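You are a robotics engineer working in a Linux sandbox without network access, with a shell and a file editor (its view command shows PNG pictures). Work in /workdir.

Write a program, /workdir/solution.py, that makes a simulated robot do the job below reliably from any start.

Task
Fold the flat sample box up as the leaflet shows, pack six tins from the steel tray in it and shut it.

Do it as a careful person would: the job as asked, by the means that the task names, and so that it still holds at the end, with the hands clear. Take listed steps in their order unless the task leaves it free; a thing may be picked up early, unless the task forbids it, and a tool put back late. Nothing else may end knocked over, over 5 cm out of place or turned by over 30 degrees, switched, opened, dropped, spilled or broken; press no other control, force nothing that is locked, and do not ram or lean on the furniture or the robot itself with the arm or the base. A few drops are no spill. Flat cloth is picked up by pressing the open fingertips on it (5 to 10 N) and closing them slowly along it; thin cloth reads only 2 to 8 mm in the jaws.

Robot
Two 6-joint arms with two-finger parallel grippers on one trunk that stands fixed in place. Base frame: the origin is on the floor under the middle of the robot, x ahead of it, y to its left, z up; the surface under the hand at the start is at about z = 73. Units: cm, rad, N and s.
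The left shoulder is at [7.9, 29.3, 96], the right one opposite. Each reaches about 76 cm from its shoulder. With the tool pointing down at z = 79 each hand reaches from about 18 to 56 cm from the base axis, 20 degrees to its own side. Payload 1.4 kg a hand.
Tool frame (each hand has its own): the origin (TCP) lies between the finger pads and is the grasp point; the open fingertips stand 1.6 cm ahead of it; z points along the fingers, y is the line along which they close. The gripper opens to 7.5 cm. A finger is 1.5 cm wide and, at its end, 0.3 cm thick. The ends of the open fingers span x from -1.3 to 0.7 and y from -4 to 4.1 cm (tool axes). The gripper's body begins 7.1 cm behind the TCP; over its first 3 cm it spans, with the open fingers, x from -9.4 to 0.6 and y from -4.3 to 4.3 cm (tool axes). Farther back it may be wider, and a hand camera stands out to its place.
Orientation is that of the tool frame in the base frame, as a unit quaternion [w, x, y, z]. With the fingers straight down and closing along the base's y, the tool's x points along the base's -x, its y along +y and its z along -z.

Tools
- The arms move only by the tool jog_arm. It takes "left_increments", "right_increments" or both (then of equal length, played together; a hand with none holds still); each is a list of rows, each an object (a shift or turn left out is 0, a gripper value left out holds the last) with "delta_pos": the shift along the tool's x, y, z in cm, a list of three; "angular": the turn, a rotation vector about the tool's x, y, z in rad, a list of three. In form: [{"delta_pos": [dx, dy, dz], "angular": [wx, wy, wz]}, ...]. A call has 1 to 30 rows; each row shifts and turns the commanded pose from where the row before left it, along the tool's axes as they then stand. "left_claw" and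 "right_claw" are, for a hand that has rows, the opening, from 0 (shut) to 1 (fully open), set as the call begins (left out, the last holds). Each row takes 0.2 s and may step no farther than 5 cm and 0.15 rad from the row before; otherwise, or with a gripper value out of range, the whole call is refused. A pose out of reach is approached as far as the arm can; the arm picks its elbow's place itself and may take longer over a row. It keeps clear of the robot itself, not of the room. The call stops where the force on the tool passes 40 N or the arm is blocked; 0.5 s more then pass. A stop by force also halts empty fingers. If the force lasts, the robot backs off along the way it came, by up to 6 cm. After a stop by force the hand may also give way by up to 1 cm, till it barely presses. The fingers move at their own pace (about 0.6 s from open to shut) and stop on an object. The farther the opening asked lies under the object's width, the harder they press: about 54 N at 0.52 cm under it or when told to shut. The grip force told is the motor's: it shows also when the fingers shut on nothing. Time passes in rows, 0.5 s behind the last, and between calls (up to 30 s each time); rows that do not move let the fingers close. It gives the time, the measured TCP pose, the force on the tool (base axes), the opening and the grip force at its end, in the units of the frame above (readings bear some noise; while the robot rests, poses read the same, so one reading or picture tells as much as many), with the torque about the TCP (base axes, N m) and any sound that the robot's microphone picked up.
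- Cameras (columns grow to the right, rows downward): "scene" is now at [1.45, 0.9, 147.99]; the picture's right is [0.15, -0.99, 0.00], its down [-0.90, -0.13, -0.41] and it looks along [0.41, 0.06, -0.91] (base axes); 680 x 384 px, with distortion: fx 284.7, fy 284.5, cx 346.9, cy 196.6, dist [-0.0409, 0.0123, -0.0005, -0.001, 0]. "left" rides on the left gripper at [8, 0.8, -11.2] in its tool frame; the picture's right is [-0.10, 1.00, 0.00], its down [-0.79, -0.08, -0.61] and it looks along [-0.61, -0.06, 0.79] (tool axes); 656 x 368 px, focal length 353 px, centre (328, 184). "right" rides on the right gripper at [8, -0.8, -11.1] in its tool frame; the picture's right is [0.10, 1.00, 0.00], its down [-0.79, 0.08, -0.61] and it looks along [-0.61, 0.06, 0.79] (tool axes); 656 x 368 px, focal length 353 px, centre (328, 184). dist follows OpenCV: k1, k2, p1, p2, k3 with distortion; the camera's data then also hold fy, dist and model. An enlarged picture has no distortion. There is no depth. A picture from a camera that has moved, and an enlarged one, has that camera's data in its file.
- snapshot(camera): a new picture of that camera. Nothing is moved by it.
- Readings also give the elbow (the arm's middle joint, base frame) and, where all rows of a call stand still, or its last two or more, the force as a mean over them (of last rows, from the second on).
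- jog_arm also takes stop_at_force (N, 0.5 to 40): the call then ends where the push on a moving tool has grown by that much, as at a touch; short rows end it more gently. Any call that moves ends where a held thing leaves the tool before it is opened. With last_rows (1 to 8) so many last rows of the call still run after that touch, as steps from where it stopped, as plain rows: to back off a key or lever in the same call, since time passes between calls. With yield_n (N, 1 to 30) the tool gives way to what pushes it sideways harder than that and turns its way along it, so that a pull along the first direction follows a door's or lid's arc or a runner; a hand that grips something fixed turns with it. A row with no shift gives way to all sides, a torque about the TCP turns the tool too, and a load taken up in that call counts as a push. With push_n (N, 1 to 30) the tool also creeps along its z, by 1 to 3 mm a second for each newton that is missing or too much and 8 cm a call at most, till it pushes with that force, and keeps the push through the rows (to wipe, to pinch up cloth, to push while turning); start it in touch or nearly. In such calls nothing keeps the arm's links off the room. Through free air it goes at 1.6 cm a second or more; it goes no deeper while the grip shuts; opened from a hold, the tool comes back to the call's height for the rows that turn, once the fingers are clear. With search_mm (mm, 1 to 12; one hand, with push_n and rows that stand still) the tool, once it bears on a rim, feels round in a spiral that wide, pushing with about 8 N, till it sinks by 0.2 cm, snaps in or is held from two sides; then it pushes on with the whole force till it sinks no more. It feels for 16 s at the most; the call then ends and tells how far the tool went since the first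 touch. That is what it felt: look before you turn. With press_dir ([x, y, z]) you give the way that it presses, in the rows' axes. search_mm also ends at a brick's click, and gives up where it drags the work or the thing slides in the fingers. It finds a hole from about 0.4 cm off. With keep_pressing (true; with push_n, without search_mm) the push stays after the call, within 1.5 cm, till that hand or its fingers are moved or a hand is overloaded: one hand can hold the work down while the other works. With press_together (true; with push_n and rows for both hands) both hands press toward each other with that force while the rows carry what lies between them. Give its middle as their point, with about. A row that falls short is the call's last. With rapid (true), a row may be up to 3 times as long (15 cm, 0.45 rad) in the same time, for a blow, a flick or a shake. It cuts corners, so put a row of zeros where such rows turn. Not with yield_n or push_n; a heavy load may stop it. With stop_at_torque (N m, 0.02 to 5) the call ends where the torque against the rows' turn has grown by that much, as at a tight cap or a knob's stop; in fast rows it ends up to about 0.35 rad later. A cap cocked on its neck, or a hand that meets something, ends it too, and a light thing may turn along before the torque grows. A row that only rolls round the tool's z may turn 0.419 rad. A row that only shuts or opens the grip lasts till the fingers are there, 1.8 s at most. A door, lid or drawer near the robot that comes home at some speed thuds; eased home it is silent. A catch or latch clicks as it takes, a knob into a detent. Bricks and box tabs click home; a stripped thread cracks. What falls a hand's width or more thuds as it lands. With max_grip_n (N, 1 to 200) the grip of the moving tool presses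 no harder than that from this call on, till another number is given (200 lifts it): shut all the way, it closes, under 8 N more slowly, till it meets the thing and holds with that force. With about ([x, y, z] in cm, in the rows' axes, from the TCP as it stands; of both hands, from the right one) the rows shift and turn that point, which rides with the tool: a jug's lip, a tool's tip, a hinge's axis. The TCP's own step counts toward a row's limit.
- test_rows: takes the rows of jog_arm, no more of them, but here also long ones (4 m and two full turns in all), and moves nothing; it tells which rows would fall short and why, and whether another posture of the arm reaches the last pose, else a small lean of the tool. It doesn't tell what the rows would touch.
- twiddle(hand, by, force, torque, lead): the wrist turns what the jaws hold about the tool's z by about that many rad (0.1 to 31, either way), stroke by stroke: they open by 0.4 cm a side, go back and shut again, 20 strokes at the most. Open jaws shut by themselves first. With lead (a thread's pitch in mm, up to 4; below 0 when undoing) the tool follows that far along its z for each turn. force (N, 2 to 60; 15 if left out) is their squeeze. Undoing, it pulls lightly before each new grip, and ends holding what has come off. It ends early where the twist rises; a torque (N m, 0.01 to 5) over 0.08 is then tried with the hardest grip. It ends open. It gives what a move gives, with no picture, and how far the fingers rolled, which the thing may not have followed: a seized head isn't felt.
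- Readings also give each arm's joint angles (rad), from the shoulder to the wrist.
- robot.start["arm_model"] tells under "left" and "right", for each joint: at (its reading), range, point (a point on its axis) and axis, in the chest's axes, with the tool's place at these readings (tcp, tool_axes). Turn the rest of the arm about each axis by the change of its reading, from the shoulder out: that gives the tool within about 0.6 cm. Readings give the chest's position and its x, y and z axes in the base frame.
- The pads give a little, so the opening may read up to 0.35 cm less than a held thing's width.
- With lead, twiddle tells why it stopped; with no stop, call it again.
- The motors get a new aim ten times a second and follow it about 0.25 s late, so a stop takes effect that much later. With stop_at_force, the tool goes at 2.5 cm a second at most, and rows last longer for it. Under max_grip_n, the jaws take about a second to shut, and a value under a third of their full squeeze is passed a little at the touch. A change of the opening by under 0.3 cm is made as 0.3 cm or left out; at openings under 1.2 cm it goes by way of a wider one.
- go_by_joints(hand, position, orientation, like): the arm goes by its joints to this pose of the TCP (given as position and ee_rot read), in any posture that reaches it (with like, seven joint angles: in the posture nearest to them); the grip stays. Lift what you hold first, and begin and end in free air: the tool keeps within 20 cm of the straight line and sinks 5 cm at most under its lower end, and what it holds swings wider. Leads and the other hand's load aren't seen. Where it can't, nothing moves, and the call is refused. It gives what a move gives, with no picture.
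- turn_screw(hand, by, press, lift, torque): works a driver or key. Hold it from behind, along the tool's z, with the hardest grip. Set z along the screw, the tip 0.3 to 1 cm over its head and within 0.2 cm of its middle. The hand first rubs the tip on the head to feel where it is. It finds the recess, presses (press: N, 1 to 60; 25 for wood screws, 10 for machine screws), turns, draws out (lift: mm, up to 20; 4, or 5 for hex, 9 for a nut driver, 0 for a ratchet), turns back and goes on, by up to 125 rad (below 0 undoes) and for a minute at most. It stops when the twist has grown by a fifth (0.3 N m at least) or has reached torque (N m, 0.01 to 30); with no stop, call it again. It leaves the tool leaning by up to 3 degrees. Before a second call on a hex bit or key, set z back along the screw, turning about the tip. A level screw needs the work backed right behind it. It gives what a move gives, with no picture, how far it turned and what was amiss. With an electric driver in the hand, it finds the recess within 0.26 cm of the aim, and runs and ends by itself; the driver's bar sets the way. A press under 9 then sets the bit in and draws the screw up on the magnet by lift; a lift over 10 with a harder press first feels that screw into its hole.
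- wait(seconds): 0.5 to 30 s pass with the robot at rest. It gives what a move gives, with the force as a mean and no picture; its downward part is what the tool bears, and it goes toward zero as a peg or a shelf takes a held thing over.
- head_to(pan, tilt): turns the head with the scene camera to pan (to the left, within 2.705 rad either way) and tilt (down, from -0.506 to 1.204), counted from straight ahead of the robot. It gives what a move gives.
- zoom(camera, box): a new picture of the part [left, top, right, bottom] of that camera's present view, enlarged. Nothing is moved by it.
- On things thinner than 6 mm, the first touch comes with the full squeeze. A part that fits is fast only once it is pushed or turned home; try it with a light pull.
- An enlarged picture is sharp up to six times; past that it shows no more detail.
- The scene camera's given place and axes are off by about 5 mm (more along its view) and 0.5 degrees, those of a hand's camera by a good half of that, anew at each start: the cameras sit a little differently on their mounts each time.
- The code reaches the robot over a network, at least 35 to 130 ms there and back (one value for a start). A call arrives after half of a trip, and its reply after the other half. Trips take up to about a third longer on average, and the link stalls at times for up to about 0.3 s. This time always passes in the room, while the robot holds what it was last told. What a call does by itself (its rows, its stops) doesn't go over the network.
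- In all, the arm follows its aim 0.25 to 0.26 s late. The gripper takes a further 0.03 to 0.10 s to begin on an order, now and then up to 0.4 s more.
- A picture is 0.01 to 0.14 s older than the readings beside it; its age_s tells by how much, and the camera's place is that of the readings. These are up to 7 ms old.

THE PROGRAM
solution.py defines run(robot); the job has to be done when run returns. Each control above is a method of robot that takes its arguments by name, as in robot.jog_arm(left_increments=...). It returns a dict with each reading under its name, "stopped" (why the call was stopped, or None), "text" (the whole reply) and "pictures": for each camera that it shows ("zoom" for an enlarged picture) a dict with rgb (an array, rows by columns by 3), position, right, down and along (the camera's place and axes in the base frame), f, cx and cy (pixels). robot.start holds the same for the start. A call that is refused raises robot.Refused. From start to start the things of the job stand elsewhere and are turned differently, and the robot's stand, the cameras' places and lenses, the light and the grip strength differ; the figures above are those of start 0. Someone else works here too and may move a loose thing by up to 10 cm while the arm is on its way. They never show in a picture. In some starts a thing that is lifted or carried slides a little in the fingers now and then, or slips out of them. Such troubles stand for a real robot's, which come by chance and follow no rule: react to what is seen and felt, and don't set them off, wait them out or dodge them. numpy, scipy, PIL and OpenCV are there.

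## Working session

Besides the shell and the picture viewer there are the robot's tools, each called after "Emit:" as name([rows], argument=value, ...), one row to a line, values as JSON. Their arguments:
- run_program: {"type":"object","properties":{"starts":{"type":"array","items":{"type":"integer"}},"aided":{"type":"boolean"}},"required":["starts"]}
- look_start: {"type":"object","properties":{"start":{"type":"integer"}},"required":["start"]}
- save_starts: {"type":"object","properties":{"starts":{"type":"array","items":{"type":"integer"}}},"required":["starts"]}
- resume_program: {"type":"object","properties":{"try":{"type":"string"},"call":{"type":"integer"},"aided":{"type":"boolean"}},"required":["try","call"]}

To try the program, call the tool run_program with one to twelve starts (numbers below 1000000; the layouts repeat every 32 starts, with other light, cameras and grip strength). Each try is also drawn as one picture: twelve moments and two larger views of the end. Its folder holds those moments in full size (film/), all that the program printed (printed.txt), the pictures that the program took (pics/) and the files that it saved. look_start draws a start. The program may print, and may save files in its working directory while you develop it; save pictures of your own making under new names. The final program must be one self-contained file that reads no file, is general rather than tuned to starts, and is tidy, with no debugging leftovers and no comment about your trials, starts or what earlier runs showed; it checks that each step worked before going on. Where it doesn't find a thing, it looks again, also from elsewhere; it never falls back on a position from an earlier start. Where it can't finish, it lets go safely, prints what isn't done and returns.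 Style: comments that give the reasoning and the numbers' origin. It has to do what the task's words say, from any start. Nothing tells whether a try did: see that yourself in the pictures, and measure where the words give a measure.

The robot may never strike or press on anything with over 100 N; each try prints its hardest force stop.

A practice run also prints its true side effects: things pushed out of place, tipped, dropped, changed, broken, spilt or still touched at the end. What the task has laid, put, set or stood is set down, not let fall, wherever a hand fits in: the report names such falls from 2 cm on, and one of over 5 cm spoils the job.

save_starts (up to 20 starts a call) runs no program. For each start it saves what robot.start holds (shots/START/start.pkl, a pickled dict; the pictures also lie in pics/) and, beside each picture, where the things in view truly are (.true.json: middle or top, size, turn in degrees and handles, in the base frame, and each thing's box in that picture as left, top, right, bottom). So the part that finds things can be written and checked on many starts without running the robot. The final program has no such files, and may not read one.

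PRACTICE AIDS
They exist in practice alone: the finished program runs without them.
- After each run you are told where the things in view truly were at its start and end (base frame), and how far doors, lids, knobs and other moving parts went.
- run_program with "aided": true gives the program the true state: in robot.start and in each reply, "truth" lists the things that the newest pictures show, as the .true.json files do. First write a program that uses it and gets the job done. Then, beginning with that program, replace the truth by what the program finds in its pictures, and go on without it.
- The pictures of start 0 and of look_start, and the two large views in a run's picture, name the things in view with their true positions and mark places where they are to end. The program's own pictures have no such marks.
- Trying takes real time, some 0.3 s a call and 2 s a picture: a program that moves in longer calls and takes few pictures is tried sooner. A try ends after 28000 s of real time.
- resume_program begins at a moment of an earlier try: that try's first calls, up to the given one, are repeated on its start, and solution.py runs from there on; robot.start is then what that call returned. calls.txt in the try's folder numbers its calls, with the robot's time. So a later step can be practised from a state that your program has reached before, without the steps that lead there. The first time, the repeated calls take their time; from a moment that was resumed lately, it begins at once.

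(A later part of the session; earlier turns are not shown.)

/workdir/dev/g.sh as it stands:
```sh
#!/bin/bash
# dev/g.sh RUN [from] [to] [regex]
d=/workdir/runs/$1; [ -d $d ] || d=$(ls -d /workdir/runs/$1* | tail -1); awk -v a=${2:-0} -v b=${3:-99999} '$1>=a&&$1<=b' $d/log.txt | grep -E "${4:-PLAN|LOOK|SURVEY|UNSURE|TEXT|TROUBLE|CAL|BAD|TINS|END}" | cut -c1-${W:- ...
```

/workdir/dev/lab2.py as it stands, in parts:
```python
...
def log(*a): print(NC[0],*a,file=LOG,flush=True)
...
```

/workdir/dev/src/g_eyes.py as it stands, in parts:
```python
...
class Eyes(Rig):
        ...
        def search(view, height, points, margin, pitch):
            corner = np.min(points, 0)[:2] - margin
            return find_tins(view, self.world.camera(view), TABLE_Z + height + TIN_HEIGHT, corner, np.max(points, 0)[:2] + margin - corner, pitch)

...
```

```bash
cd /workdir; n=$(grep -n "ears block" runs/068_start26/log.txt | head -1 | cut -d: -f2 | cut -d' ' -f1); echo $n; W=600 dev/g.sh 068_start26 $((n-36)) $((n+48)) . | sed -E 's/ (far|near)(B|W)=[-0-9\/]*//g; s/ tip / /' | cut -c1-190
```

```text
413
377 r -2.0,11.4,3.3 z -0.01,-0.49,-0.87 e -0.1,-0.1,0.1 F -3,-1,0 M 0.00,0.01,-0.05 w 3.0 0
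378 r -2.0,10.8,3.7 z -0.01,-0.52,-0.86 e 0.0,-0.6,0.6 F 2,1,2 M -0.09,-0.04,-0.09 w 0.27 50
379 r -1.7,12.6,3.9 z 0.01,0.85,-0.52 e 0.2,0.4,1.4 F -5,-2,11 M -0.46,-0.39,-0.35 w 0.24 50
380 r -1.8,12.8,3.6 z 0.00,0.86,-0.50 e 0.5,0.9,2.3 F 3,-5,16 M -0.54,-0.04,0.05 w 0.27 50
381 r -2.1,11.4,3.8 z -0.01,0.13,-0.99 e -0.1,-0.0,0.3 F -3,-2,0 M 0.06,0.06,-0.02 w 0.24 51
382 r -2.0,11.4,3.8 z -0.00,0.13,-0.99 e 0.0,-0.0,0.3 F 1,1,0 M 0.04,0.07,-0.00 w 2.04 0
383 r -2.2,10.5,10.4 z -0.00,0.13,-0.99 e -0.1,-0.0,-0.0 F 0,-0,-3 M 0.10,-0.02,-0.02 w 2.04 0
384 LOOK r 26/26 w12/307 s22 box 40.3,-22.0,4.8 40.3,-22.2,6.0 front=42/40 rim=50/48 inner=7/6 far=76/77 farF=83/86 near=79/79 nearF=85/86
384 STEP doubling the front wall t=588 real=1066
384 PLAN left m0.1 z 0.4,-0.7,-0.7 | at 0,-5,2 z 0.2,0.1,-1.0
385 r 0.6,-4.4,3.6 z 0.22,0.11,-0.97 e -0.0,0.1,0.1 F 3,0,-1 M 0.00,0.02,-0.07 w 0.0 35
386 check r 89/91 w0/402 s86 box 40.3,-22.1,5.6 40.3,-22.2,6.0 front=41/40 rim=48 inner=5 far=77/77 farF=86/86 near=79/79 nearF=86/86
387 r 0.7,-4.6,1.3 z 0.24,0.10,-0.97 e 0.0,0.1,0.3 F -3,1,2 M 0.00,0.04,-0.02 w 0.0 35
388 r 0.6,-4.6,0.7 z 0.23,0.10,-0.97 e 0.0,0.0,0.4 F -2,2,3 M -0.03,0.05,-0.01 w 0.0 35
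389 r 0.7,-4.6,0.5 z 0.23,0.10,-0.97 e 0.0,0.0,0.4 F -1,1,2 M -0.02,0.05,-0.04 w 0.0 35
390 r 0.6,-4.6,0.4 z 0.23,0.10,-0.97 e -0.0,0.0,0.5 F -2,1,7 M -0.01,0.01,-0.03 w 0.0 36
391 r 0.4,-4.6,0.2 z 0.23,0.10,-0.97 e 1.5,0.5,1.1 F 1,1,23 M 0.08,0.05,-0.03 w 0.0 35
392 l -1.3,16.1,10.3 z 0.37,-0.67,-0.64 e 0.0,-0.4,0.2 F 1,-0,1 M 0.09,0.03,-0.06 w 5.01 0
393 check l 56/60 w0/91 s52 box 40.0,-22.4,5.6 40.3,-22.2,6.0 front=41/40 rim=48/48 inner=5/6 far=77/77 farF=86 near=79/79 nearF=86
394 l -0.1,13.8,5.9 z 0.37,-0.67,-0.65 e -0.0,-0.4,0.2 F -3,4,3 M 0.04,0.08,-0.06 w 5.01 0
395 l 0.1,10.4,6.3 z 0.38,-0.65,-0.65 e 0.0,-0.5,0.2 F -3,4,1 M -0.09,-0.09,-0.08 w 4.98 0
396 l 0.0,7.9,6.2 z 0.38,-0.65,-0.65 e -0.1,-0.5,0.3 F -2,3,2 M -0.05,-0.03,-0.08 w 4.38 0
397 l 0.1,6.6,5.9 z 0.37,-0.65,-0.66 e 0.0,-0.5,0.3 F -3,5,3 M -0.05,-0.04,0.01 w 4.8 0
398 l 0.2,5.7,5.4 z 0.38,-0.57,-0.73 e 0.2,-0.9,0.7 F -5,6,4 M -0.15,-0.04,0.04 w 5.1 0
399 l 0.2,5.3,4.6 z 0.38,-0.50,-0.78 e 0.5,-1.5,1.2 F -2,6,7 M -0.16,0.06,0.01 w 4.83 1
400 l 0.2,5.4,4.4 z 0.39,-0.50,-0.78 e 0.8,-2.1,1.5 F 4,-3,5 M -0.09,-0.03,0.02 w 4.86 3
401 l 0.2,5.6,3.9 z 0.37,-0.40,-0.84 e 1.1,-2.5,2.0 F 0,4,12 M -0.40,-0.04,-0.01 w 4.26 1
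402 l 0.1,6.5,5.7 z 0.38,-0.65,-0.66 e 0.2,-0.1,-0.2 F 3,-3,-4 M 0.06,-0.09,-0.02 w 4.77 0
403 l 0.1,5.8,5.7 z 0.38,-0.57,-0.72 e 0.2,-0.3,0.5 F -2,6,2 M -0.07,0.01,-0.03 w 5.07 0
404 l 0.1,5.6,5.3 z 0.37,-0.56,-0.74 e 0.4,-0.7,0.8 F -5,7,3 M -0.12,-0.09,0.06 w 5.1 1
405 l 0.2,5.4,4.7 z 0.38,-0.50,-0.78 e 0.6,-1.3,1.3 F -3,5,5 M -0.14,0.00,-0.04 w 4.8 1
406 l 0.2,5.4,4.5 z 0.38,-0.49,-0.78 e 0.9,-1.9,1.7 F 2,0,6 M -0.10,0.02,0.01 w 4.83 1
407 l 0.2,5.6,3.8 z 0.38,-0.41,-0.83 e 1.1,-2.4,2.1 F -2,9,15 M -0.46,-0.07,-0.00 w 4.26 1
408 l 0.1,6.4,5.5 z 0.38,-0.65,-0.66 e 0.1,-0.1,-0.3 F 3,-3,-3 M 0.08,0.01,0.03 w 4.77 0
409 l -0.0,5.8,5.6 z 0.38,-0.57,-0.73 e 0.1,-0.4,0.3 F -4,7,2 M -0.03,0.02,-0.07 w 5.07 0
410 l 0.1,5.3,4.8 z 0.37,-0.50,-0.78 e 0.3,-1.0,1.0 F -5,10,8 M -0.30,-0.06,-0.04 w 4.77 1
411 l 0.1,5.3,4.6 z 0.38,-0.50,-0.78 e 0.5,-1.6,1.5 F -2,6,9 M -0.21,0.03,0.03 w 4.83 2
412 l 0.2,5.5,4.0 z 0.38,-0.41,-0.83 e 0.8,-2.2,2.3 F -5,13,20 M -0.85,-0.15,0.02 w 4.32 1
413 l 0.0,6.5,5.6 z 0.38,-0.65,-0.66 e 0.0,0.0,-0.3 F 0,-0,-1 M 0.05,0.02,0.06 w 4.83 1
413 TROUBLE the ears block the inner wall ['double_front', 'roll_front', 'roll']
414 l -0.1,6.3,5.6 z 0.38,-0.65,-0.66 e -0.0,-0.2,0.0 F -4,5,1 M 0.02,0.04,-0.01 w 7.5 0
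415 l -1.3,8.5,10.0 z 0.39,-0.66,-0.64 e 0.1,-0.5,0.2 F 3,-3,-2 M -0.05,-0.07,-0.01 w 7.5 0
416 r 1.0,-4.1,0.5 z 0.23,0.11,-0.97 e 0.2,0.1,0.4 F 1,-0,0 M 0.02,-0.02,0.00 w 0.0 35
417 r -0.2,-4.6,5.2 z 0.22,0.11,-0.97 e -0.0,-0.0,0.1 F 2,0,-4 M 0.03,-0.05,-0.04 w 0.0 35
418 l -3.7,60.9,23.9 z 0.01,-0.02,-1.00 e 0.4,-0.3,-0.6 F 0,-0,-2 M -0.01,-0.03,0.02 w 7.5 0
419 l -4.1,61.3,24.4 z 0.00,-0.00,-1.00 e -0.0,0.1,0.0 F 0,-1,-3 M -0.04,-0.06,0.04 w 7.5 0
420 r -10.6,-22.5,24.4 z 0.00,0.00,-1.00 e -0.2,0.1,-0.0 F 3,-2,-0 M -0.01,-0.01,-0.07 w 0.0 35
422 SURVEY  272/274 w0/789 s262 r215 box 40.5,-22.0,5.3 40.3,-22.3,6.0 front=53 rim=53 inner=9 far=77 farF=88 near=78/79 nearF=85
423 TINS 6 edge 29.8 tray 57,9,28 stand ['66,-64,94,-16'] loose 6 packed []
423 STEP doubling the front wall t=638 real=1184
423 PLAN left m0.1 z 0.4,-0.7,-0.7 | at 0,-5,2 z 0.2,0.1,-1.0
424 r 0.6,-4.7,3.9 z 0.23,0.10,-0.97 e -0.0,-0.1,0.4 F -0,-0,1 M -0.04,0.04,-0.00 w 0.0 35
425 check r 92/97 w0/397 s87 box 40.3,-22.1,5.5 40.3,-22.3,6.0 front=53/52 rim=54 inner=9/16 far=78/77 farF=87/86 near=78/79 nearF=85
426 r 0.7,-4.7,1.4 z 0.24,0.10,-0.97 e 0.0,-0.1,0.4 F 0,1,2 M 0.01,0.05,-0.04 w 0.0 35
427 r 0.7,-4.7,0.7 z 0.24,0.10,-0.97 e 0.1,-0.1,0.4 F -3,1,3 M -0.03,0.01,-0.01 w 0.0 35
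428 r 0.8,-4.8,0.5 z 0.24,0.10,-0.97 e 0.1,-0.2,0.4 F -1,1,3 M -0.05,0.00,-0.08 w 0.0 35
429 r 0.7,-4.8,0.4 z 0.24,0.10,-0.97 e 0.0,-0.2,0.5 F -4,-0,10 M -0.02,-0.01,-0.01 w 0.0 35
430 r 0.5,-4.7,0.2 z 0.23,0.10,-0.97 e 1.6,0.4,1.0 F 1,-0,23 M 0.03,0.09,-0.02 w 0.0 35
431 l -1.4,14.8,10.3 z 0.38,-0.65,-0.66 e -0.1,0.2,-0.2 F 2,-1,-0 M 0.03,0.01,-0.05 w 5.01 0
432 check l 32/34 w0/82 s30 box 39.9,-22.5,5.0 40.3,-22.3,6.0 front=53/52 rim=54/48 inner=9/16 far=78/77 farF=87 near=78/79 nearF=85
433 l -0.2,12.9,6.0 z 0.37,-0.65,-0.66 e -0.2,0.4,-0.2 F -3,2,3 M 0.07,0.03,0.01 w 5.01 0
434 l 0.0,10.3,6.5 z 0.38,-0.66,-0.65 e -0.2,0.4,-0.0 F -3,4,3 M -0.05,-0.06,-0.06 w 5.01 0
435 l -0.0,7.8,6.1 z 0.38,-0.66,-0.65 e -0.2,0.3,-0.1 F -2,5,2 M -0.10,-0.07,-0.09 w 4.41 0
436 l -0.0,6.6,5.8 z 0.37,-0.65,-0.66 e -0.2,0.4,-0.1 F -2,5,2 M -0.06,-0.01,-0.06 w 4.89 0
437 l 0.1,5.9,5.4 z 0.38,-0.56,-0.74 e -0.1,0.1,0.3 F -4,6,4 M -0.14,0.00,0.01 w 4.92 1
438 l 0.2,5.3,4.8 z 0.38,-0.50,-0.78 e 0.1,-0.5,0.9 F -4,7,6 M -0.21,-0.03,0.02 w 4.92 2
439 l 0.3,5.4,4.4 z 0.38,-0.49,-0.78 e 0.4,-1.1,1.3 F -5,6,8 M -0.26,-0.10,0.11 w 4.95 2
440 l 0.3,5.6,4.0 z 0.38,-0.41,-0.83 e 0.7,-1.6,1.9 F -2,7,16 M -0.68,-0.09,-0.03 w 4.35 1
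441 l -0.1,6.7,5.6 z 0.38,-0.65,-0.66 e -0.1,0.3,-0.2 F 3,-4,-2 M 0.08,-0.02,0.01 w 4.95 0
442 l -0.0,6.0,5.3 z 0.37,-0.56,-0.74 e -0.2,0.2,0.2 F -4,6,3 M -0.13,0.03,0.03 w 4.95 1
443 l 0.1,5.3,4.7 z 0.38,-0.50,-0.78 e -0.0,-0.4,0.9 F -4,7,7 M -0.19,-0.01,-0.03 w 4.98 1
444 l 0.3,5.5,4.5 z 0.38,-0.50,-0.78 e 0.4,-0.9,1.3 F -1,-0,8 M -0.11,-0.03,0.11 w 4.98 2
445 l 0.1,5.4,4.1 z 0.37,-0.41,-0.83 e 0.5,-1.5,2.1 F -4,11,20 M -0.85,-0.16,-0.00 w 4.41 0
446 l -0.0,6.7,5.4 z 0.38,-0.65,-0.66 e -0.1,0.2,-0.3 F 3,-4,-4 M 0.07,0.03,0.00 w 4.92 0
447 l -0.1,6.2,5.3 z 0.37,-0.56,-0.74 e -0.1,0.3,0.0 F -3,7,4 M -0.16,-0.03,-0.01 w 4.92 0
448 l 0.1,5.3,4.6 z 0.38,-0.50,-0.78 e 0.1,-0.3,0.6 F -5,10,8 M -0.25,-0.06,-0.06 w 4.95 0
449 l 0.1,5.3,4.4 z 0.38,-0.50,-0.78 e 0.3,-0.9,0.9 F 1,-1,7 M -0.13,-0.05,-0.06 w 4.98 2
450 l 0.1,5.5,4.0 z 0.38,-0.41,-0.83 e 0.5,-1.5,1.7 F -4,10,18 M -0.62,-0.04,-0.02 w 4.29 1
451 l 0.2,5.6,3.9 z 0.38,-0.42,-0.83 e 0.7,-1.9,2.3 F -5,13,23 M -0.88,-0.27,-0.05 w 4.32 2
452 l -0.0,6.8,5.4 z 0.38,-0.65,-0.66 e -0.0,0.4,-0.3 F -1,2,-1 M -0.08,-0.08,0.08 w 4.92 0
452 TROUBLE the ears block the inner wall ['double_front', 'roll_front', 'roll']
453 l -0.3,7.1,5.1 z 0.38,-0.64,-0.66 e -0.2,0.3,-0.3 F 2,-2,-1 M 0.05,0.05,-0.00 w 7.5 0
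454 l -1.8,9.4,9.4 z 0.38,-0.65,-0.65 e -0.3,0.1,-0.2 F 3,-4,-3 M -0.08,-0.03,-0.00 w 7.5 0
455 r 1.1,-4.4,0.5 z 0.22,0.11,-0.97 e 0.3,-0.0,0.3 F -2,0,3 M -0.00,-0.04,0.04 w 0.0 36
456 r 0.1,-4.5,5.1 z 0.21,0.11,-0.97 e 0.1,0.2,-0.1 F -2,0,-1 M -0.00,-0.05,-0.01 w 0.0 35
457 l -4.8,61.3,24.4 z 0.01,-0.00,-1.00 e -0.2,0.2,0.0 F -1,-1,-3 M -0.01,-0.03,0.06 w 7.5 0
458 r -9.9,-22.6,24.6 z -0.01,0.01,-1.00 e 0.1,0.2,0.1 F -0,-0,-3 M -0.02,-0.06,-0.02 w 0.0 35
460 SURVEY  263/269 w3/785 s256 r213 box 40.5,-22.0,5.3 40.3,-22.3,6.0 front=54 rim=54 inner=9 far=78 farF=90 near=78/79 nearF=85
461 TINS 6 edge 29.8 tray 57,9,28 stand ['66,-64,94,-16'] loose 6 packed []
461 STEP doubling the front wall t=686 real=1284
461 PLAN left m0.4 z 0.4,-0.7,-0.7 | at 0,-5,2 z -0.2,0.5,-0.9
```

```bash
cd /workdir; W=400 dev/g.sh 068_start26 0 9999 "SURVEY|LOOK|PLAN" | sed -E 's/ (far|near)(B|W)=[-0-9\/]*//g; s/ [0-9]+\/[0-9]+ w[0-9\/]+ s[0-9]+( r[-0-9]+)?//' | cut -c1-150 | sed -n 1,62p; ls runs/068_start26 runs/068_start26/film; ls runs/068_start26/pics | wc -l
```

```text
4 SURVEY  box 49.6,-24.5,-3.9 49.3,-24.7,-4.0 
5 PLAN drag right at 0,0,2 z -0.0,0.0,-1.0 to 41.0,-24.0,-3.9
24 SURVEY  box 43.2,-23.7,-0.9 43.1,-24.1,-1.0 
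25 PLAN drag right at 0,0,2 z 0.0,-0.0,-1.0 to 39.5,-22.5,-0.9
36 SURVEY  box 41.1,-22.9,0.0 41.1,-23.4,0.0 
37 PLAN near right along 0 flip 1 skew 0 back 2.1 top 44
51 LOOK r box 41.2,-22.7,-0.4 41.3,-23.2,0.0 near=19/16
51 PLAN near right along 0 flip 1 skew 0 back 2.2 top 82
63 LOOK r box 42.1,-22.9,-1.3 42.4,-23.3,-1.0 near=31/27
63 PLAN near right along 0 flip 1 skew 0 back 2.6 top 120
75 SURVEY  box 42.5,-22.9,-1.1 42.5,-23.4,-1.0 near=29/29
76 PLAN near right along 0 flip 1 skew 0 back 2.6 top 120
88 LOOK r box 43.6,-23.2,-2.7 43.8,-23.4,-3.0 near=36/33
88 PLAN near right along 0 flip 1 skew 0 back 2.9 top 120
100 LOOK r box 43.5,-23.0,-2.5 43.7,-23.4,-3.0 near=58/57
100 PLAN near right along 0 flip 1 skew 0 back 4.3 top 120
112 LOOK r box 43.5,-23.0,-2.5 43.7,-23.4,-3.0 near=62/62
112 PLAN near right along 0 flip -1 skew 12 back 4.6 top 138
129 LOOK r box 43.6,-22.9,-2.7 43.8,-23.2,-3.0 near=79/78 nearF=-8/-1
129 PLAN slide right at -10,0,4 z 0.2,0.0,-1.0 | at -11,0,8 z 0.2,0.0,-1.0 to 41.0,-22.5,6.0
139 SURVEY  box 41.3,-22.3,5.0 41.3,-22.9,5.0 near=78/78 nearF=-2
140 PLAN far right along 0 flip -1 skew 0 back 2.1 top 44
151 SURVEY  box 41.3,-22.3,5.0 41.3,-22.9,5.0 near=78/78
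152 PLAN far right along 0 flip -1 skew 0 back 2.1 top 44
169 LOOK r box 40.9,-22.6,5.4 41.0,-22.9,5.0 far=18/16 near=78
169 PLAN far right along 0 flip -1 skew 0 back 2.2 top 80
182 LOOK r box 39.5,-22.9,7.1 39.6,-23.2,7.0 far=32/30 near=80
182 PLAN far right along 0 flip -1 skew 0 back 2.7 top 120
197 LOOK r box 39.5,-22.9,7.0 39.7,-23.2,7.0 far=60/60 near=79
197 PLAN far right along 0 flip -1 skew 0 back 4.4 top 138
216 LOOK r box 38.7,-23.0,7.3 38.8,-23.2,7.0 far=76/77 farF=-2/-1 near=80/78
216 PLAN right m0.5 z -0.2,0.0,-1.0 | at -3,15,2 z -0.0,-0.0,-1.0
246 SURVEY  box 38.7,-23.0,6.1 38.6,-23.4,6.0 far=77 near=77/78
247 PLAN right m0.0 z 0.2,0.2,-1.0 | at -2,15,2 z -0.0,-0.0,-1.0
267 SURVEY  box 38.7,-23.0,6.3 38.7,-23.4,6.0 far=77 near=78/79
268 PLAN right m0.3 z -0.2,-0.0,-1.0 | at -3,16,2 z 0.3,-0.6,-0.7
290 SURVEY  box 39.6,-23.3,8.3 39.5,-23.7,8.0 far=77 farF=80 near=78/78
291 PLAN slide right at -10,0,4 z 0.2,0.0,-1.0 | at -11,0,8 z 0.2,0.0,-1.0 to 41.0,-21.0,8.3
301 SURVEY  box 40.9,-21.3,7.7 40.8,-21.7,8.0 far=77 farF=80 near=77/78
302 PLAN right m0.0 z 0.2,-0.2,-1.0 | at 8,15,2 z -0.1,-0.5,-0.9
325 SURVEY  box 40.5,-21.2,5.9 40.4,-21.5,6.0 far=77 farF=81 near=78/79 nearF=82
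326 PLAN rim right along -2.7 flip 1 skew 0 back 1.8 top 41
338 LOOK r box 40.4,-21.0,5.7 40.4,-21.5,6.0 rim=7/5 inner=3/4 far=77/77 farF=81/80 near=79/79 nearF=83/81
338 PLAN rim right along -2.7 flip 1 skew 0 back 1.8 top 51
353 LOOK r box 40.4,-21.3,5.7 40.5,-21.7,6.0 rim=11/8 inner=4/7 far=78/77 farF=81/80 near=80/79 nearF=83/81
353 PLAN left m-0.4 z 0.2,-0.7,-0.7 | at -2,-5,2 z 0.0,-0.0,-1.0
372 LOOK l box 40.6,-22.5,5.2 40.4,-21.7,6.0 front=40/41 rim=14/11 inner=6/9 far=76 farF=83 near=79/77 nearF=83/86
372 PLAN right m-0.4 z 0.0,-0.5,-0.9
384 LOOK r box 40.3,-22.0,4.8 40.3,-22.2,6.0 front=42/40 rim=50/48 inner=7/6 far=76/77 farF=83/86 near=79/79 nearF=85/86
384 PLAN left m0.1 z 0.4,-0.7,-0.7 | at 0,-5,2 z 0.2,0.1,-1.0
422 SURVEY  box 40.5,-22.0,5.3 40.3,-22.3,6.0 front=53 rim=53 inner=9 far=77 farF=88 near=78/79 nearF=85
423 PLAN left m0.1 z 0.4,-0.7,-0.7 | at 0,-5,2 z 0.2,0.1,-1.0
460 SURVEY  box 40.5,-22.0,5.3 40.3,-22.3,6.0 front=54 rim=54 inner=9 far=78 farF=90 near=78/79 nearF=85
461 PLAN left m0.4 z 0.4,-0.7,-0.7 | at 0,-5,2 z -0.2,0.5,-0.9
496 SURVEY  box 40.4,-21.9,5.3 40.3,-22.2,6.0 front=54 rim=53 inner=9 far=78 farF=91 near=78/79 nearF=85
497 PLAN left m-1.0 z 0.4,-0.7,-0.7 | at -0,-5,2 z 0.1,0.7,-0.7
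532 SURVEY  box 40.4,-21.9,5.3 40.3,-22.2,6.0 front=54 rim=53 inner=10 far=78 farF=92 near=78/79 nearF=86
533 PLAN left m-1.0 z 0.4,-0.7,-0.7 | at 0,-5,2 z 0.0,0.5,-0.9
569 SURVEY  box 40.4,-21.9,5.2 40.3,-22.2,6.0 front=54 rim=53 inner=10 far=78 farF=92 near=78/79 nearF=86
570 PLAN left m-0.1 z 0.4,-0.7,-0.7 | at 0,-3,2 z 0.3,0.4,-0.9
607 SURVEY  box 40.4,-21.9,5.3 40.3,-22.2,6.0 front=54 rim=54 inner=10 far=78 farF=89 near=78/79 nearF=86
608 PLAN left m0.9 z 0.4,-0.7,-0.7 | at 0,-3,2 z 0.3,0.4,-0.9
runs/068_start26:
calls.txt
film
film.png
log.txt
looks.pkl
pics
printed.txt
snap.pkl
solution.py

runs/068_start26/film:
00_0s.png
01_60s.png
02_135s.png
03_255s.png
04_459s.png
05_587s.png
06_738s.png
07_886s.png
08_1089s.png
09_1237s.png
10_1389s.png
11_1490s.png
358
```

```bash
cd /workdir; for r in runs/068_* runs/066_*; do python3 - $r <<'E'
import sys,re
L=open('/workdir/'+sys.argv[1]+'/log.txt').read().split('\n')
out=[]
for i,l in enumerate(L):
    if 'STEP doubling' in l and i+1<len(L) and re.search(r'PLAN \w+ m.* \| at',L[i+1]):
        c=[m for m in L[i+1:i+16] if ' check ' in m]
        if c and re.search(r' rim=[3-7]\d',c[-1]):
            j=next((k for k in range(i+1,len(L)) if 'STEP' in L[k]),len(L))
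            seg=L[i:j];h=L[i+1].split()[2][0]
            a=dict((k,t or e) for k,e,t in re.findall(r'(\w+)=(-?\d+)(?:/(-?\d+))?',c[-1]))
            k0=seg.index(c[-1]) if c[-1] in seg else 0
            F=[int(re.search(r'F -?\d+,-?\d+,(-?\d+)',m)[1]) for m in seg[k0:] if m.split()[1:3]==[h,'tip']]
            out.append('%s far %s %s near %s %s %s %s Fz %s'%(L[i].split()[0],a.get('far'),a.get('farF'),a.get('near'),a.get('nearF'),L[i+1].split()[5],'BLOCK' if any('block' in m for m in seg) else '',F[3:20]))
print(sys.argv[1][5:],*out[:3],sep='\n   ')
E
done
```

```text
068_start11
   399 far 82 82 near 82 85 -0.0,-0.7,-0.7  Fz [4, 5, 12, -2, 5, 9, 7, 8, 8, 8, 5, 4, 3, 4, 5, 11, 0]
068_start16
   426 far 82 85 near 82 84 0.4,-0.7,-0.7 BLOCK Fz [8, 7, 19, 1, 11, 19, 1, 11, 17, 22, -2, -3, -2, 1]
   458 far 70 86 near 70 85 0.4,-0.7,-0.7  Fz [4, 3, 8, 11, 28, -2, 1, 6, 9, 17, -2, 2, 3, 4, 5, 7, 8]
068_start17
   383 far 81 84 near 82 85 0.4,-0.7,-0.7  Fz [4, 6, 9, 6, 7, 7, 9, 4, 5, 6, 16, 6, 10, 9, 16, 7, 8]
068_start18
   350 far 81 86 near 79 86 0.4,-0.7,-0.7  Fz [4, 4, 11, -1, 1, 7, 14, 5, 2, 2, 2, 2, 4, 1, 7, 7, 14]
068_start21
   349 far 81 80 near 80 87 0.2,-0.7,-0.7  Fz [3, 3, 15, -3, 2, 7, 7, 7, 5, 5, 3, 3, 4, 3, 17, 4, 6]
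068_start22
   492 far 80 81 near 80 86 0.4,-0.7,-0.7  Fz [2, 4, 12, -2, 3, 8, 5, 5, 4, 3, 3, 1, 2, 6, 6, 14, 2]
068_start24
   359 far 81 85 near 82 85 0.4,-0.7,-0.7  Fz [5, 5, 11, 19, -4, 3, 7, 6, 6, 7, 9, 9, 2, 6, 8, 17, 6]
068_start25
   359 far 80 79 near 79 85 0.2,-0.7,-0.7  Fz [2, 5, 15, -4, 5, 9, 6, 7, 6, 6, 6, 3, 1, 2, 3, 15, 0]
068_start26
   384 far 77 86 near 79 86 0.4,-0.7,-0.7 BLOCK Fz [3, 4, 7, 5, 12, -4, 2, 3, 5, 6, 15, -3, 2, 8, 9, 20, -1]
   423 far 77 87 near 79 85 0.4,-0.7,-0.7 BLOCK Fz [2, 4, 6, 8, 16, -2, 3, 7, 8, 20, -4, 4, 8, 7, 18, 23, -1]
   461 far 77 90 near 79 85 0.4,-0.7,-0.7 BLOCK Fz [2, 3, 5, 6, 16, -1, 3, 6, 7, 19, -2, 4, 5, 9, 21, -3, -2]
068_start27
068_start29
068_start31
066_start1
   370 far 78 78 near 77 78 0.4,-0.7,-0.7  Fz [3, 6, 13, -2, 4, 11, 11, 21, -1, 1, 5, 8, 8, 5, 6, 6, 5]
066_start11
   327 far 84 82 near 78 85 0.4,-0.7,-0.7  Fz [3, 7, 15, -3, 2, 9, 8, 8, 8, 8, 8, 6, 2, 6, 7, 14, 4]
066_start12
   330 far 78 74 near 76 75 0.4,-0.7,-0.7  Fz [4, 6, 13, -3, 4, 10, 14, 20, -4, 3, 7, 8, 14, 9, 7, 7, 5]
066_start15
   322 far 79 84 near 81 85 0.2,-0.7,-0.7  Fz [5, 3, 11, -2, 2, 6, 9, 5, 4, 1, 1, 3, 4, 4, 5, 13, 2]
066_start16
   356 far 79 79 near 78 76 0.4,-0.7,-0.7  Fz [9, 12, 5, 7, 10, 4, 4, 0, -3, -2, -2, 11, -2, 2, 1, 13, -2]
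066_start21
   389 far 81 85 near 81 85 0.4,-0.7,-0.7  Fz [2, 5, 15, -3, 4, 8, 6, 8, 6, 6, 5, 2, 7, 6, 16, 6, 10]
066_start27
066_start28
066_start3
   381 far 76 75 near 77 75 0.4,-0.7,-0.7  Fz [3, 5, 18, -1, 3, 11, 6, 6, 4, 3, 1, 1, 6, 7, 15, 5, 10]
066_start5
066_start7
066_start8
   393 far 82 84 near 79 86 0.4,-0.7,-0.7 BLOCK Fz [3, 4, 9, 16, -4, 2, 6, 15, 15, -3, 2, 6, 19, -3, 1, -2, -3]
   449 far 84 84 near 80 86 0.4,-0.7,-0.7  Fz [2, 3, 6, 7, 7, 7, 7, 5, 5, 1, 2, 7, 7, 15, 3, 10, 10]
```

```bash
cd /workdir; ls runs/068_start26/pics | sed -n 60,100p | tr '\n' ' '; cat dev/src/b_card.py | sed -n 1,75p
```

```text
1025_right.png 1033_left.json 1033_left.png 1059_scene.json 1059_scene.png 105_right.json 105_right.png 1060_zoom.json 1060_zoom.png 1061_zoom.json 1061_zoom.png 1063_right.json 1063_right.png 1071_left.json 1071_left.png 107_right.json 107_right.png 1097_scene.json 1097_scene.png 1098_zoom.json 1098_zoom.png 1099_zoom.json 1099_zoom.png 119_right.json 119_right.png 121_right.json 121_right.png 133_right.json 133_right.png 136_right.json 136_right.png 153_right.json 153_right.png 155_right.json 155_right.png 163_scene.json 163_scene.png 164_zoom.json 164_zoom.png 165_zoom.json 165_zoom.png 

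# ---------------------------------------------------------------- the card
# Box frame: the origin is under the middle of the floor panel, v (its y) runs
# toward the front wall, u (its x) toward the "far" side, z up. The net was
# measured in rectified, enlarged pictures of the flat box (cm).
CARD = 0.3
SIDE_U, SIDE_TOP = 9.65, 14.62
EAR_V, WALL_V = 7.33, 7.66
RIM_V, INNER_V, INNER_END = 12.56, 13.24, 17.9
WING_U, FLAP_V, FLAP_END = 9.21, -26.9, -31.1
TIN_RADIUS, TIN_HEIGHT = 2.3, 2.2


class Slab:
    """A convex outline between two heights."""

    def __init__(self, outline, low, high):
        self.outline, self.low, self.high = np.array(outline, float), low, high
        self.ends = np.roll(self.outline, -1, axis=0)
        along = unit(self.ends - self.outline)
        area = np.sum(self.outline[:, 0] * self.ends[:, 1] - self.outline[:, 1] * self.ends[:, 0])
        self.normals = np.sign(area) * np.column_stack([along[:, 1], -along[:, 0]])
        self.offsets = np.sum(self.outline * self.normals, 1)

    def outside(self, points):
        """How far points lie outside the outline."""
        return (points[..., :2] @ self.normals.T - self.offsets).max(-1)

    def distance(self, points):
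        side, over = self.outside(points), np.maximum(self.low - points[..., 2], points[..., 2] - self.high)
        return np.where((side > 0) & (over > 0), np.hypot(side, over), np.maximum(side, over))


class Drum(Slab):
    """The body of a tin that stands upright."""

    def __init__(self, middle):
        self.middle, self.low, self.high = middle, middle[2] - TIN_HEIGHT / 2, middle[2] + TIN_HEIGHT / 2

    def outside(self, points):
        return np.linalg.norm(points[..., :2] - self.middle[:2], axis=-1) - TIN_RADIUS

    def corners(self):
        return np.array([self.middle + rot(Z * angle) @ [TIN_RADIUS + 0.2, 0, z * TIN_HEIGHT / 2]
                         for angle in rad(np.arange(0, 360, 30)) for z in (1, -1)])


class Panel(Slab):
    """A rigid piece of the net, hinged to its parent along a crease."""

    def __init__(self, parent, pivot, outward, outline, creases):
        super().__init__(outline, 0, CARD)
        self.parent = parent
        self.pivot = np.array([*pivot, CARD / 2])
        self.outward = np.array([*outward, 0.0])
        self.axis = np.cross(self.outward, Z)  # a positive turn lifts the panel
        self.cuts = [cut for i, cut in enumerate(zip(self.outline, self.ends, self.normals)) if i not in creases]


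def build_net():
    def band(w0, v0, w1, v1):
        return [(w0, v0), (w1, v1), (-w1, v1), (-w0, v0)]

    net = {"floor": Panel(None, (0, 0), (1, 0), band(SIDE_U, -WALL_V, SIDE_U, WALL_V), (0, 1, 2, 3))}
    net["front"] = Panel("floor", (0, WALL_V), (0, 1), band(9.87, WALL_V, 9.87, RIM_V), (1, 3))
    net["rim"] = Panel("front", (0, RIM_V), (0, 1), band(9.45, RIM_V, 9.4, INNER_V), (1, 3))
    net["inner"] = Panel("rim", (0, INNER_V), (0, 1), band(9.4, INNER_V, 9.08, INNER_END), (1, 3))
    net["back"] = Panel("floor", (0, -WALL_V), (0, -1), band(9.72, -WALL_V, 9.72, -RIM_V), (1, 3))
    net["lid"] = Panel("back", (0, -RIM_V), (0, -1), band(9.3, -RIM_V, 9.3, FLAP_V), (0, 1, 2, 3))
    net["flap"] = Panel("lid", (0, FLAP_V), (0, -1), band(8.7, FLAP_V, 7.72, FLAP_END), (3,))
    wing = [(WING_U, -13.35), (10.1, -13.55), (10.7, -13.95), (11.8, -15.05), (12.6, -16.3),
            (13.35, -17.8), (13.35, -24.75), (WING_U, -26.45)]
    for name, s in (("far", 1), ("near", -1)):
        side = [(SIDE_U, -EAR_V), (SIDE_TOP, -EAR_V), (SIDE_TOP, EAR_V), (SIDE_U, EAR_V)]
```

View /workdir/runs/068_start26/film.png

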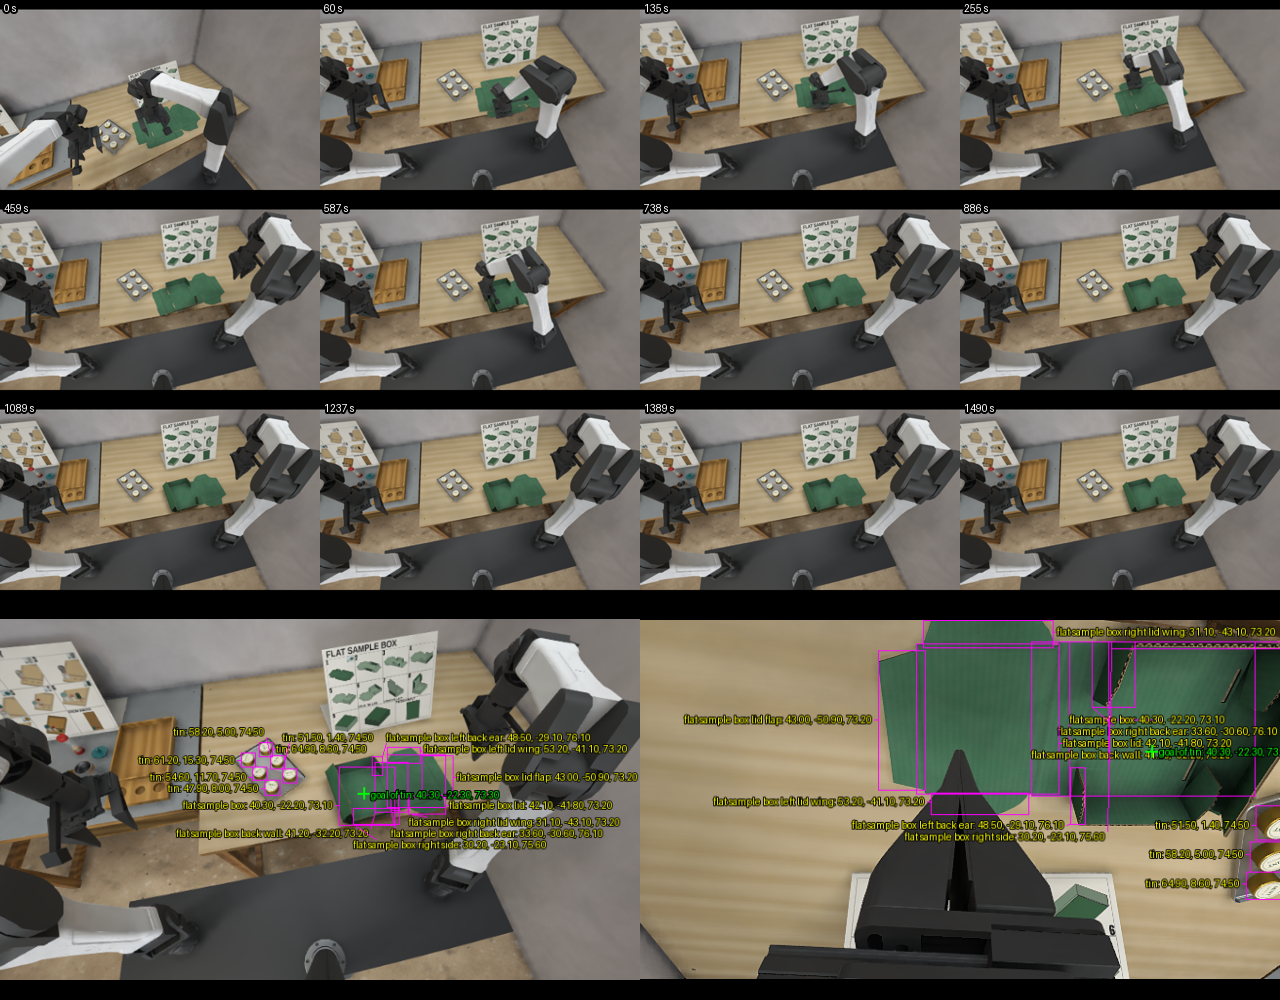

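```bash
cd /workdir; sed -n 75,117p dev/src/b_card.py
```

```text
        side = [(SIDE_U, -EAR_V), (SIDE_TOP, -EAR_V), (SIDE_TOP, EAR_V), (SIDE_U, EAR_V)]
        net[name] = Panel("floor", (s * SIDE_U, 0), (s, 0), np.multiply(side, (s, 1)), (0, 2, 3))
        ear = [(10.05, EAR_V), (14.43, EAR_V), (14.43, 11.15), (13.4, 13.15), (10.05, 13.15)]
        for end, e in (("front", 1), ("back", -1)):
            net[f"{name} {end} ear"] = Panel(name, (0, e * EAR_V), (0, e), np.multiply(ear, (s, e)), (0,))
        net[f"{name} wing"] = Panel("lid", (s * WING_U, 0), (s, 0), np.multiply(wing, (s, 1)), (7,))
    # The inner wall's free edge carries two tabs, and the floor two slots for them.
    for a, b, v in ((-9.08, -7.3, INNER_END), (-6.9, -3.8, 18.2), (-3.4, 3.4, INNER_END),
                    (3.8, 6.9, 18.2), (7.3, 9.08, INNER_END)):
        net["inner"].cuts.append((np.array([a, v]), np.array([b, v]), np.array([0.0, 1.0])))
    for s in (1, -1):
        for v, n in ((6.7, 1.0), (7.2, -1.0)):
            net["floor"].cuts.append((np.array([s * 3.7, v]), np.array([s * 7.0, v]), np.array([0.0, n])))
    return net


NET = build_net()
CREASES = [name for name in NET if name != "floor"]


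def panel_frames(angles, base=np.eye(4)):
    """For each panel, the motion that takes it from the flat net to its place."""
    frames = {"floor": base}
    for name in CREASES:
        panel = NET[name]
        frames[name] = frames[panel.parent] @ turn_about(panel.pivot, rad(angles.get(name, 0.0)) * panel.axis)
    return frames


def cut_samples(pitch=0.5):
    """Points on the cut edges, on both faces: panel, place, outward direction, face's normal."""
    rows = []
    for k, panel in enumerate(NET.values()):
        for a, b, n in panel.cuts:
            count = max(1, int(np.linalg.norm(b - a) / pitch))
            for t in (np.arange(count) + 0.5) / count:
                for z, face in ((CARD, 1), (0, -1)):
                    rows.append([k, *(a + t * (b - a)), z, *n, 0, 0, 0, face])
    rows = np.array(rows)
    return rows[:, 0].astype(int), rows[:, 1:4], rows[:, 4:7], rows[:, 7:10]


CUT_PANEL, CUT_POINT, CUT_OUT, CUT_FACE = cut_samples()
```

```bash
cd /workdir; for r in runs/068_* runs/066_*; do python3 - $r <<'E'
import sys,re
L=open('/workdir/'+sys.argv[1]+'/log.txt').read().split('\n')
out=[]
for i,l in enumerate(L):
    m=re.search(r'PLAN (near|far) (\w+) along .* back ([\d.]+) top 138',l)
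    if m:
        j=next((k for k in range(i+1,len(L)) if 'STEP' in L[k]),len(L))
        seg=L[i:j];a=[re.search(r' %s=(\d+)(?:/(\d+))?'%m[1],x) for x in L[i-3:j] if re.search('LOOK|SURVEY|check',x)]
        a=[k for k in a if k]
        F=[int(re.search(r'F -?\d+,-?\d+,(-?\d+)',x)[1]) for x in seg if x.split()[1:3]==[m[2][0],'tip']]
        out.append('%s %s b%s %s->%s %s%s'%(l.split()[0],m[1],m[3],a[0][2] or a[0][1],a[-1][2] or a[-1][1],F[-9:-3],' TROUBLE' if any('TROUBLE' in x for x in seg) else ''))
print(sys.argv[1][5:],*out,sep=' | ')
E
done
```

```text
068_start11 | 141 near b4.6 62->83 [22, 24, 27, 19, 25, 34] | 217 far b4.7 65->84 [22, 22, 27, 18, 23, 31]
068_start16 | 119 near b4.5 60->84 [22, 23, 27, 19, 28, 33] | 202 far b4.7 64->85 [23, 21, 19, 14, 22, 31]
068_start17 | 126 near b4.3 58->84 [14, 13, 18, 15, 26, 34] | 211 far b4.4 60->83 [26, 25, 22, 14, 23, 25]
068_start18 | 100 near b4.5 61->79 [20, 22, 23, 14, 19, 22] | 169 far b4.5 61->82 [28, 26, 24, 15, 22, 24]
068_start21 | 86 near b4.6 62->82 [23, 22, 25, 16, 24, 33] | 162 far b4.5 62->64 [21, 24, 24, 27, 6, 9] TROUBLE | 180 far b4.8 64->84 [24, 26, 22, 15, 22, 25]
068_start22 | 214 near b4.6 62->82 [16, 19, 21, 13, 24, 34] | 308 far b4.6 63->84 [21, 19, 19, 19, 27, 38]
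068_start24 | 88 near b4.7 64->82 [23, 26, 30, 18, 22, 27] | 160 far b4.5 61->82 [26, 24, 27, 12, 21, 27]
068_start25 | 127 near b4.4 58->79 [21, 22, 26, 13, 20, 27] | 196 far b4.5 62->82 [26, 26, 22, 14, 21, 23]
068_start26 | 112 near b4.6 62->78 [22, 23, 26, 16, 19, 24] | 197 far b4.4 60->77 [26, 22, 19, 14, 18, 20]
068_start27 | 73 near b4.4 60->71 [25, 30, 21, 16, 19, 27] | 93 near b5.3 71->84 [26, 26, 28, 15, 23, 30] | 166 far b4.4 61->80 [29, 26, 20, 13, 20, 20]
068_start29 | 92 near b4.7 63->81 [26, 27, 29, 11, 18, 25] | 147 far b4.4 59->82 [26, 31, 21, 14, 21, 24]
068_start31 | 91 near b4.5 61->83 [24, 25, 27, 16, 26, 33] | 174 far b4.4 62->82 [24, 23, 32, 32, 22, 33]
066_start1 | 98 near b4.6 61->81 [21, 23, 26, 12, 22, 26] | 173 far b4.5 61->83 [24, 26, 23, 14, 23, 26]
066_start11 | 89 near b4.4 59->78 [21, 24, 26, 14, 18, 23] | 152 far b5.1 69->85 [23, 21, 17, 14, 21, 31]
066_start12 | 88 near b4.3 58->80 [18, 21, 24, 14, 25, 29] | 162 far b4.3 58->83 [23, 27, 26, 17, 23, 28]
066_start15 | 62 near b4.5 60->82 [24, 24, 29, 16, 26, 33] | 152 far b4.4 59->79 [18, 17, 19, 12, 21, 25]
066_start16 | 78 near b4.3 58->82 [27, 28, 29, 15, 26, 33] | 162 far b4.7 64->84 [23, 24, 26, 12, 21, 27]
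066_start21 | 97 near b4.4 59->83 [22, 22, 24, 15, 27, 33] | 182 far b4.6 64->83 [25, 26, 26, 18, 26, 36]
066_start27 | 94 near b4.5 61->80 [28, 28, 28, 23, 25, 27] | 211 far b4.3 59->82 [27, 25, 23, 13, 21, 24]
066_start28 | 79 near b4.5 61->80 [23, 24, 27, 13, 19, 25] | 140 far b4.6 62->84 [23, 25, 28, 14, 21, 29]
066_start3 | 88 near b4.4 59->81 [21, 23, 26, 13, 21, 33] | 188 far b4.4 59->61 [17, 21, 24, 23, 4, 6] TROUBLE | 217 far b4.4 60->81 [17, 15, 16, 14, 23, 25]
066_start5 | 84 near b4.6 62->81 [23, 25, 28, 15, 22, 32] | 185 far b5.2 70->81 [30, 30, 20, 29, 3, 8] TROUBLE
066_start7 | 100 near b4.5 61->81 [22, 24, 29, 18, 25, 33] | 169 far b4.5 62->84 [24, 24, 19, 17, 22, 29]
066_start8 | 154 near b4.4 60->79 [17, 15, 22, 11, 22, 27] | 211 far b4.9 67->84 [23, 23, 19, 15, 22, 29]
```

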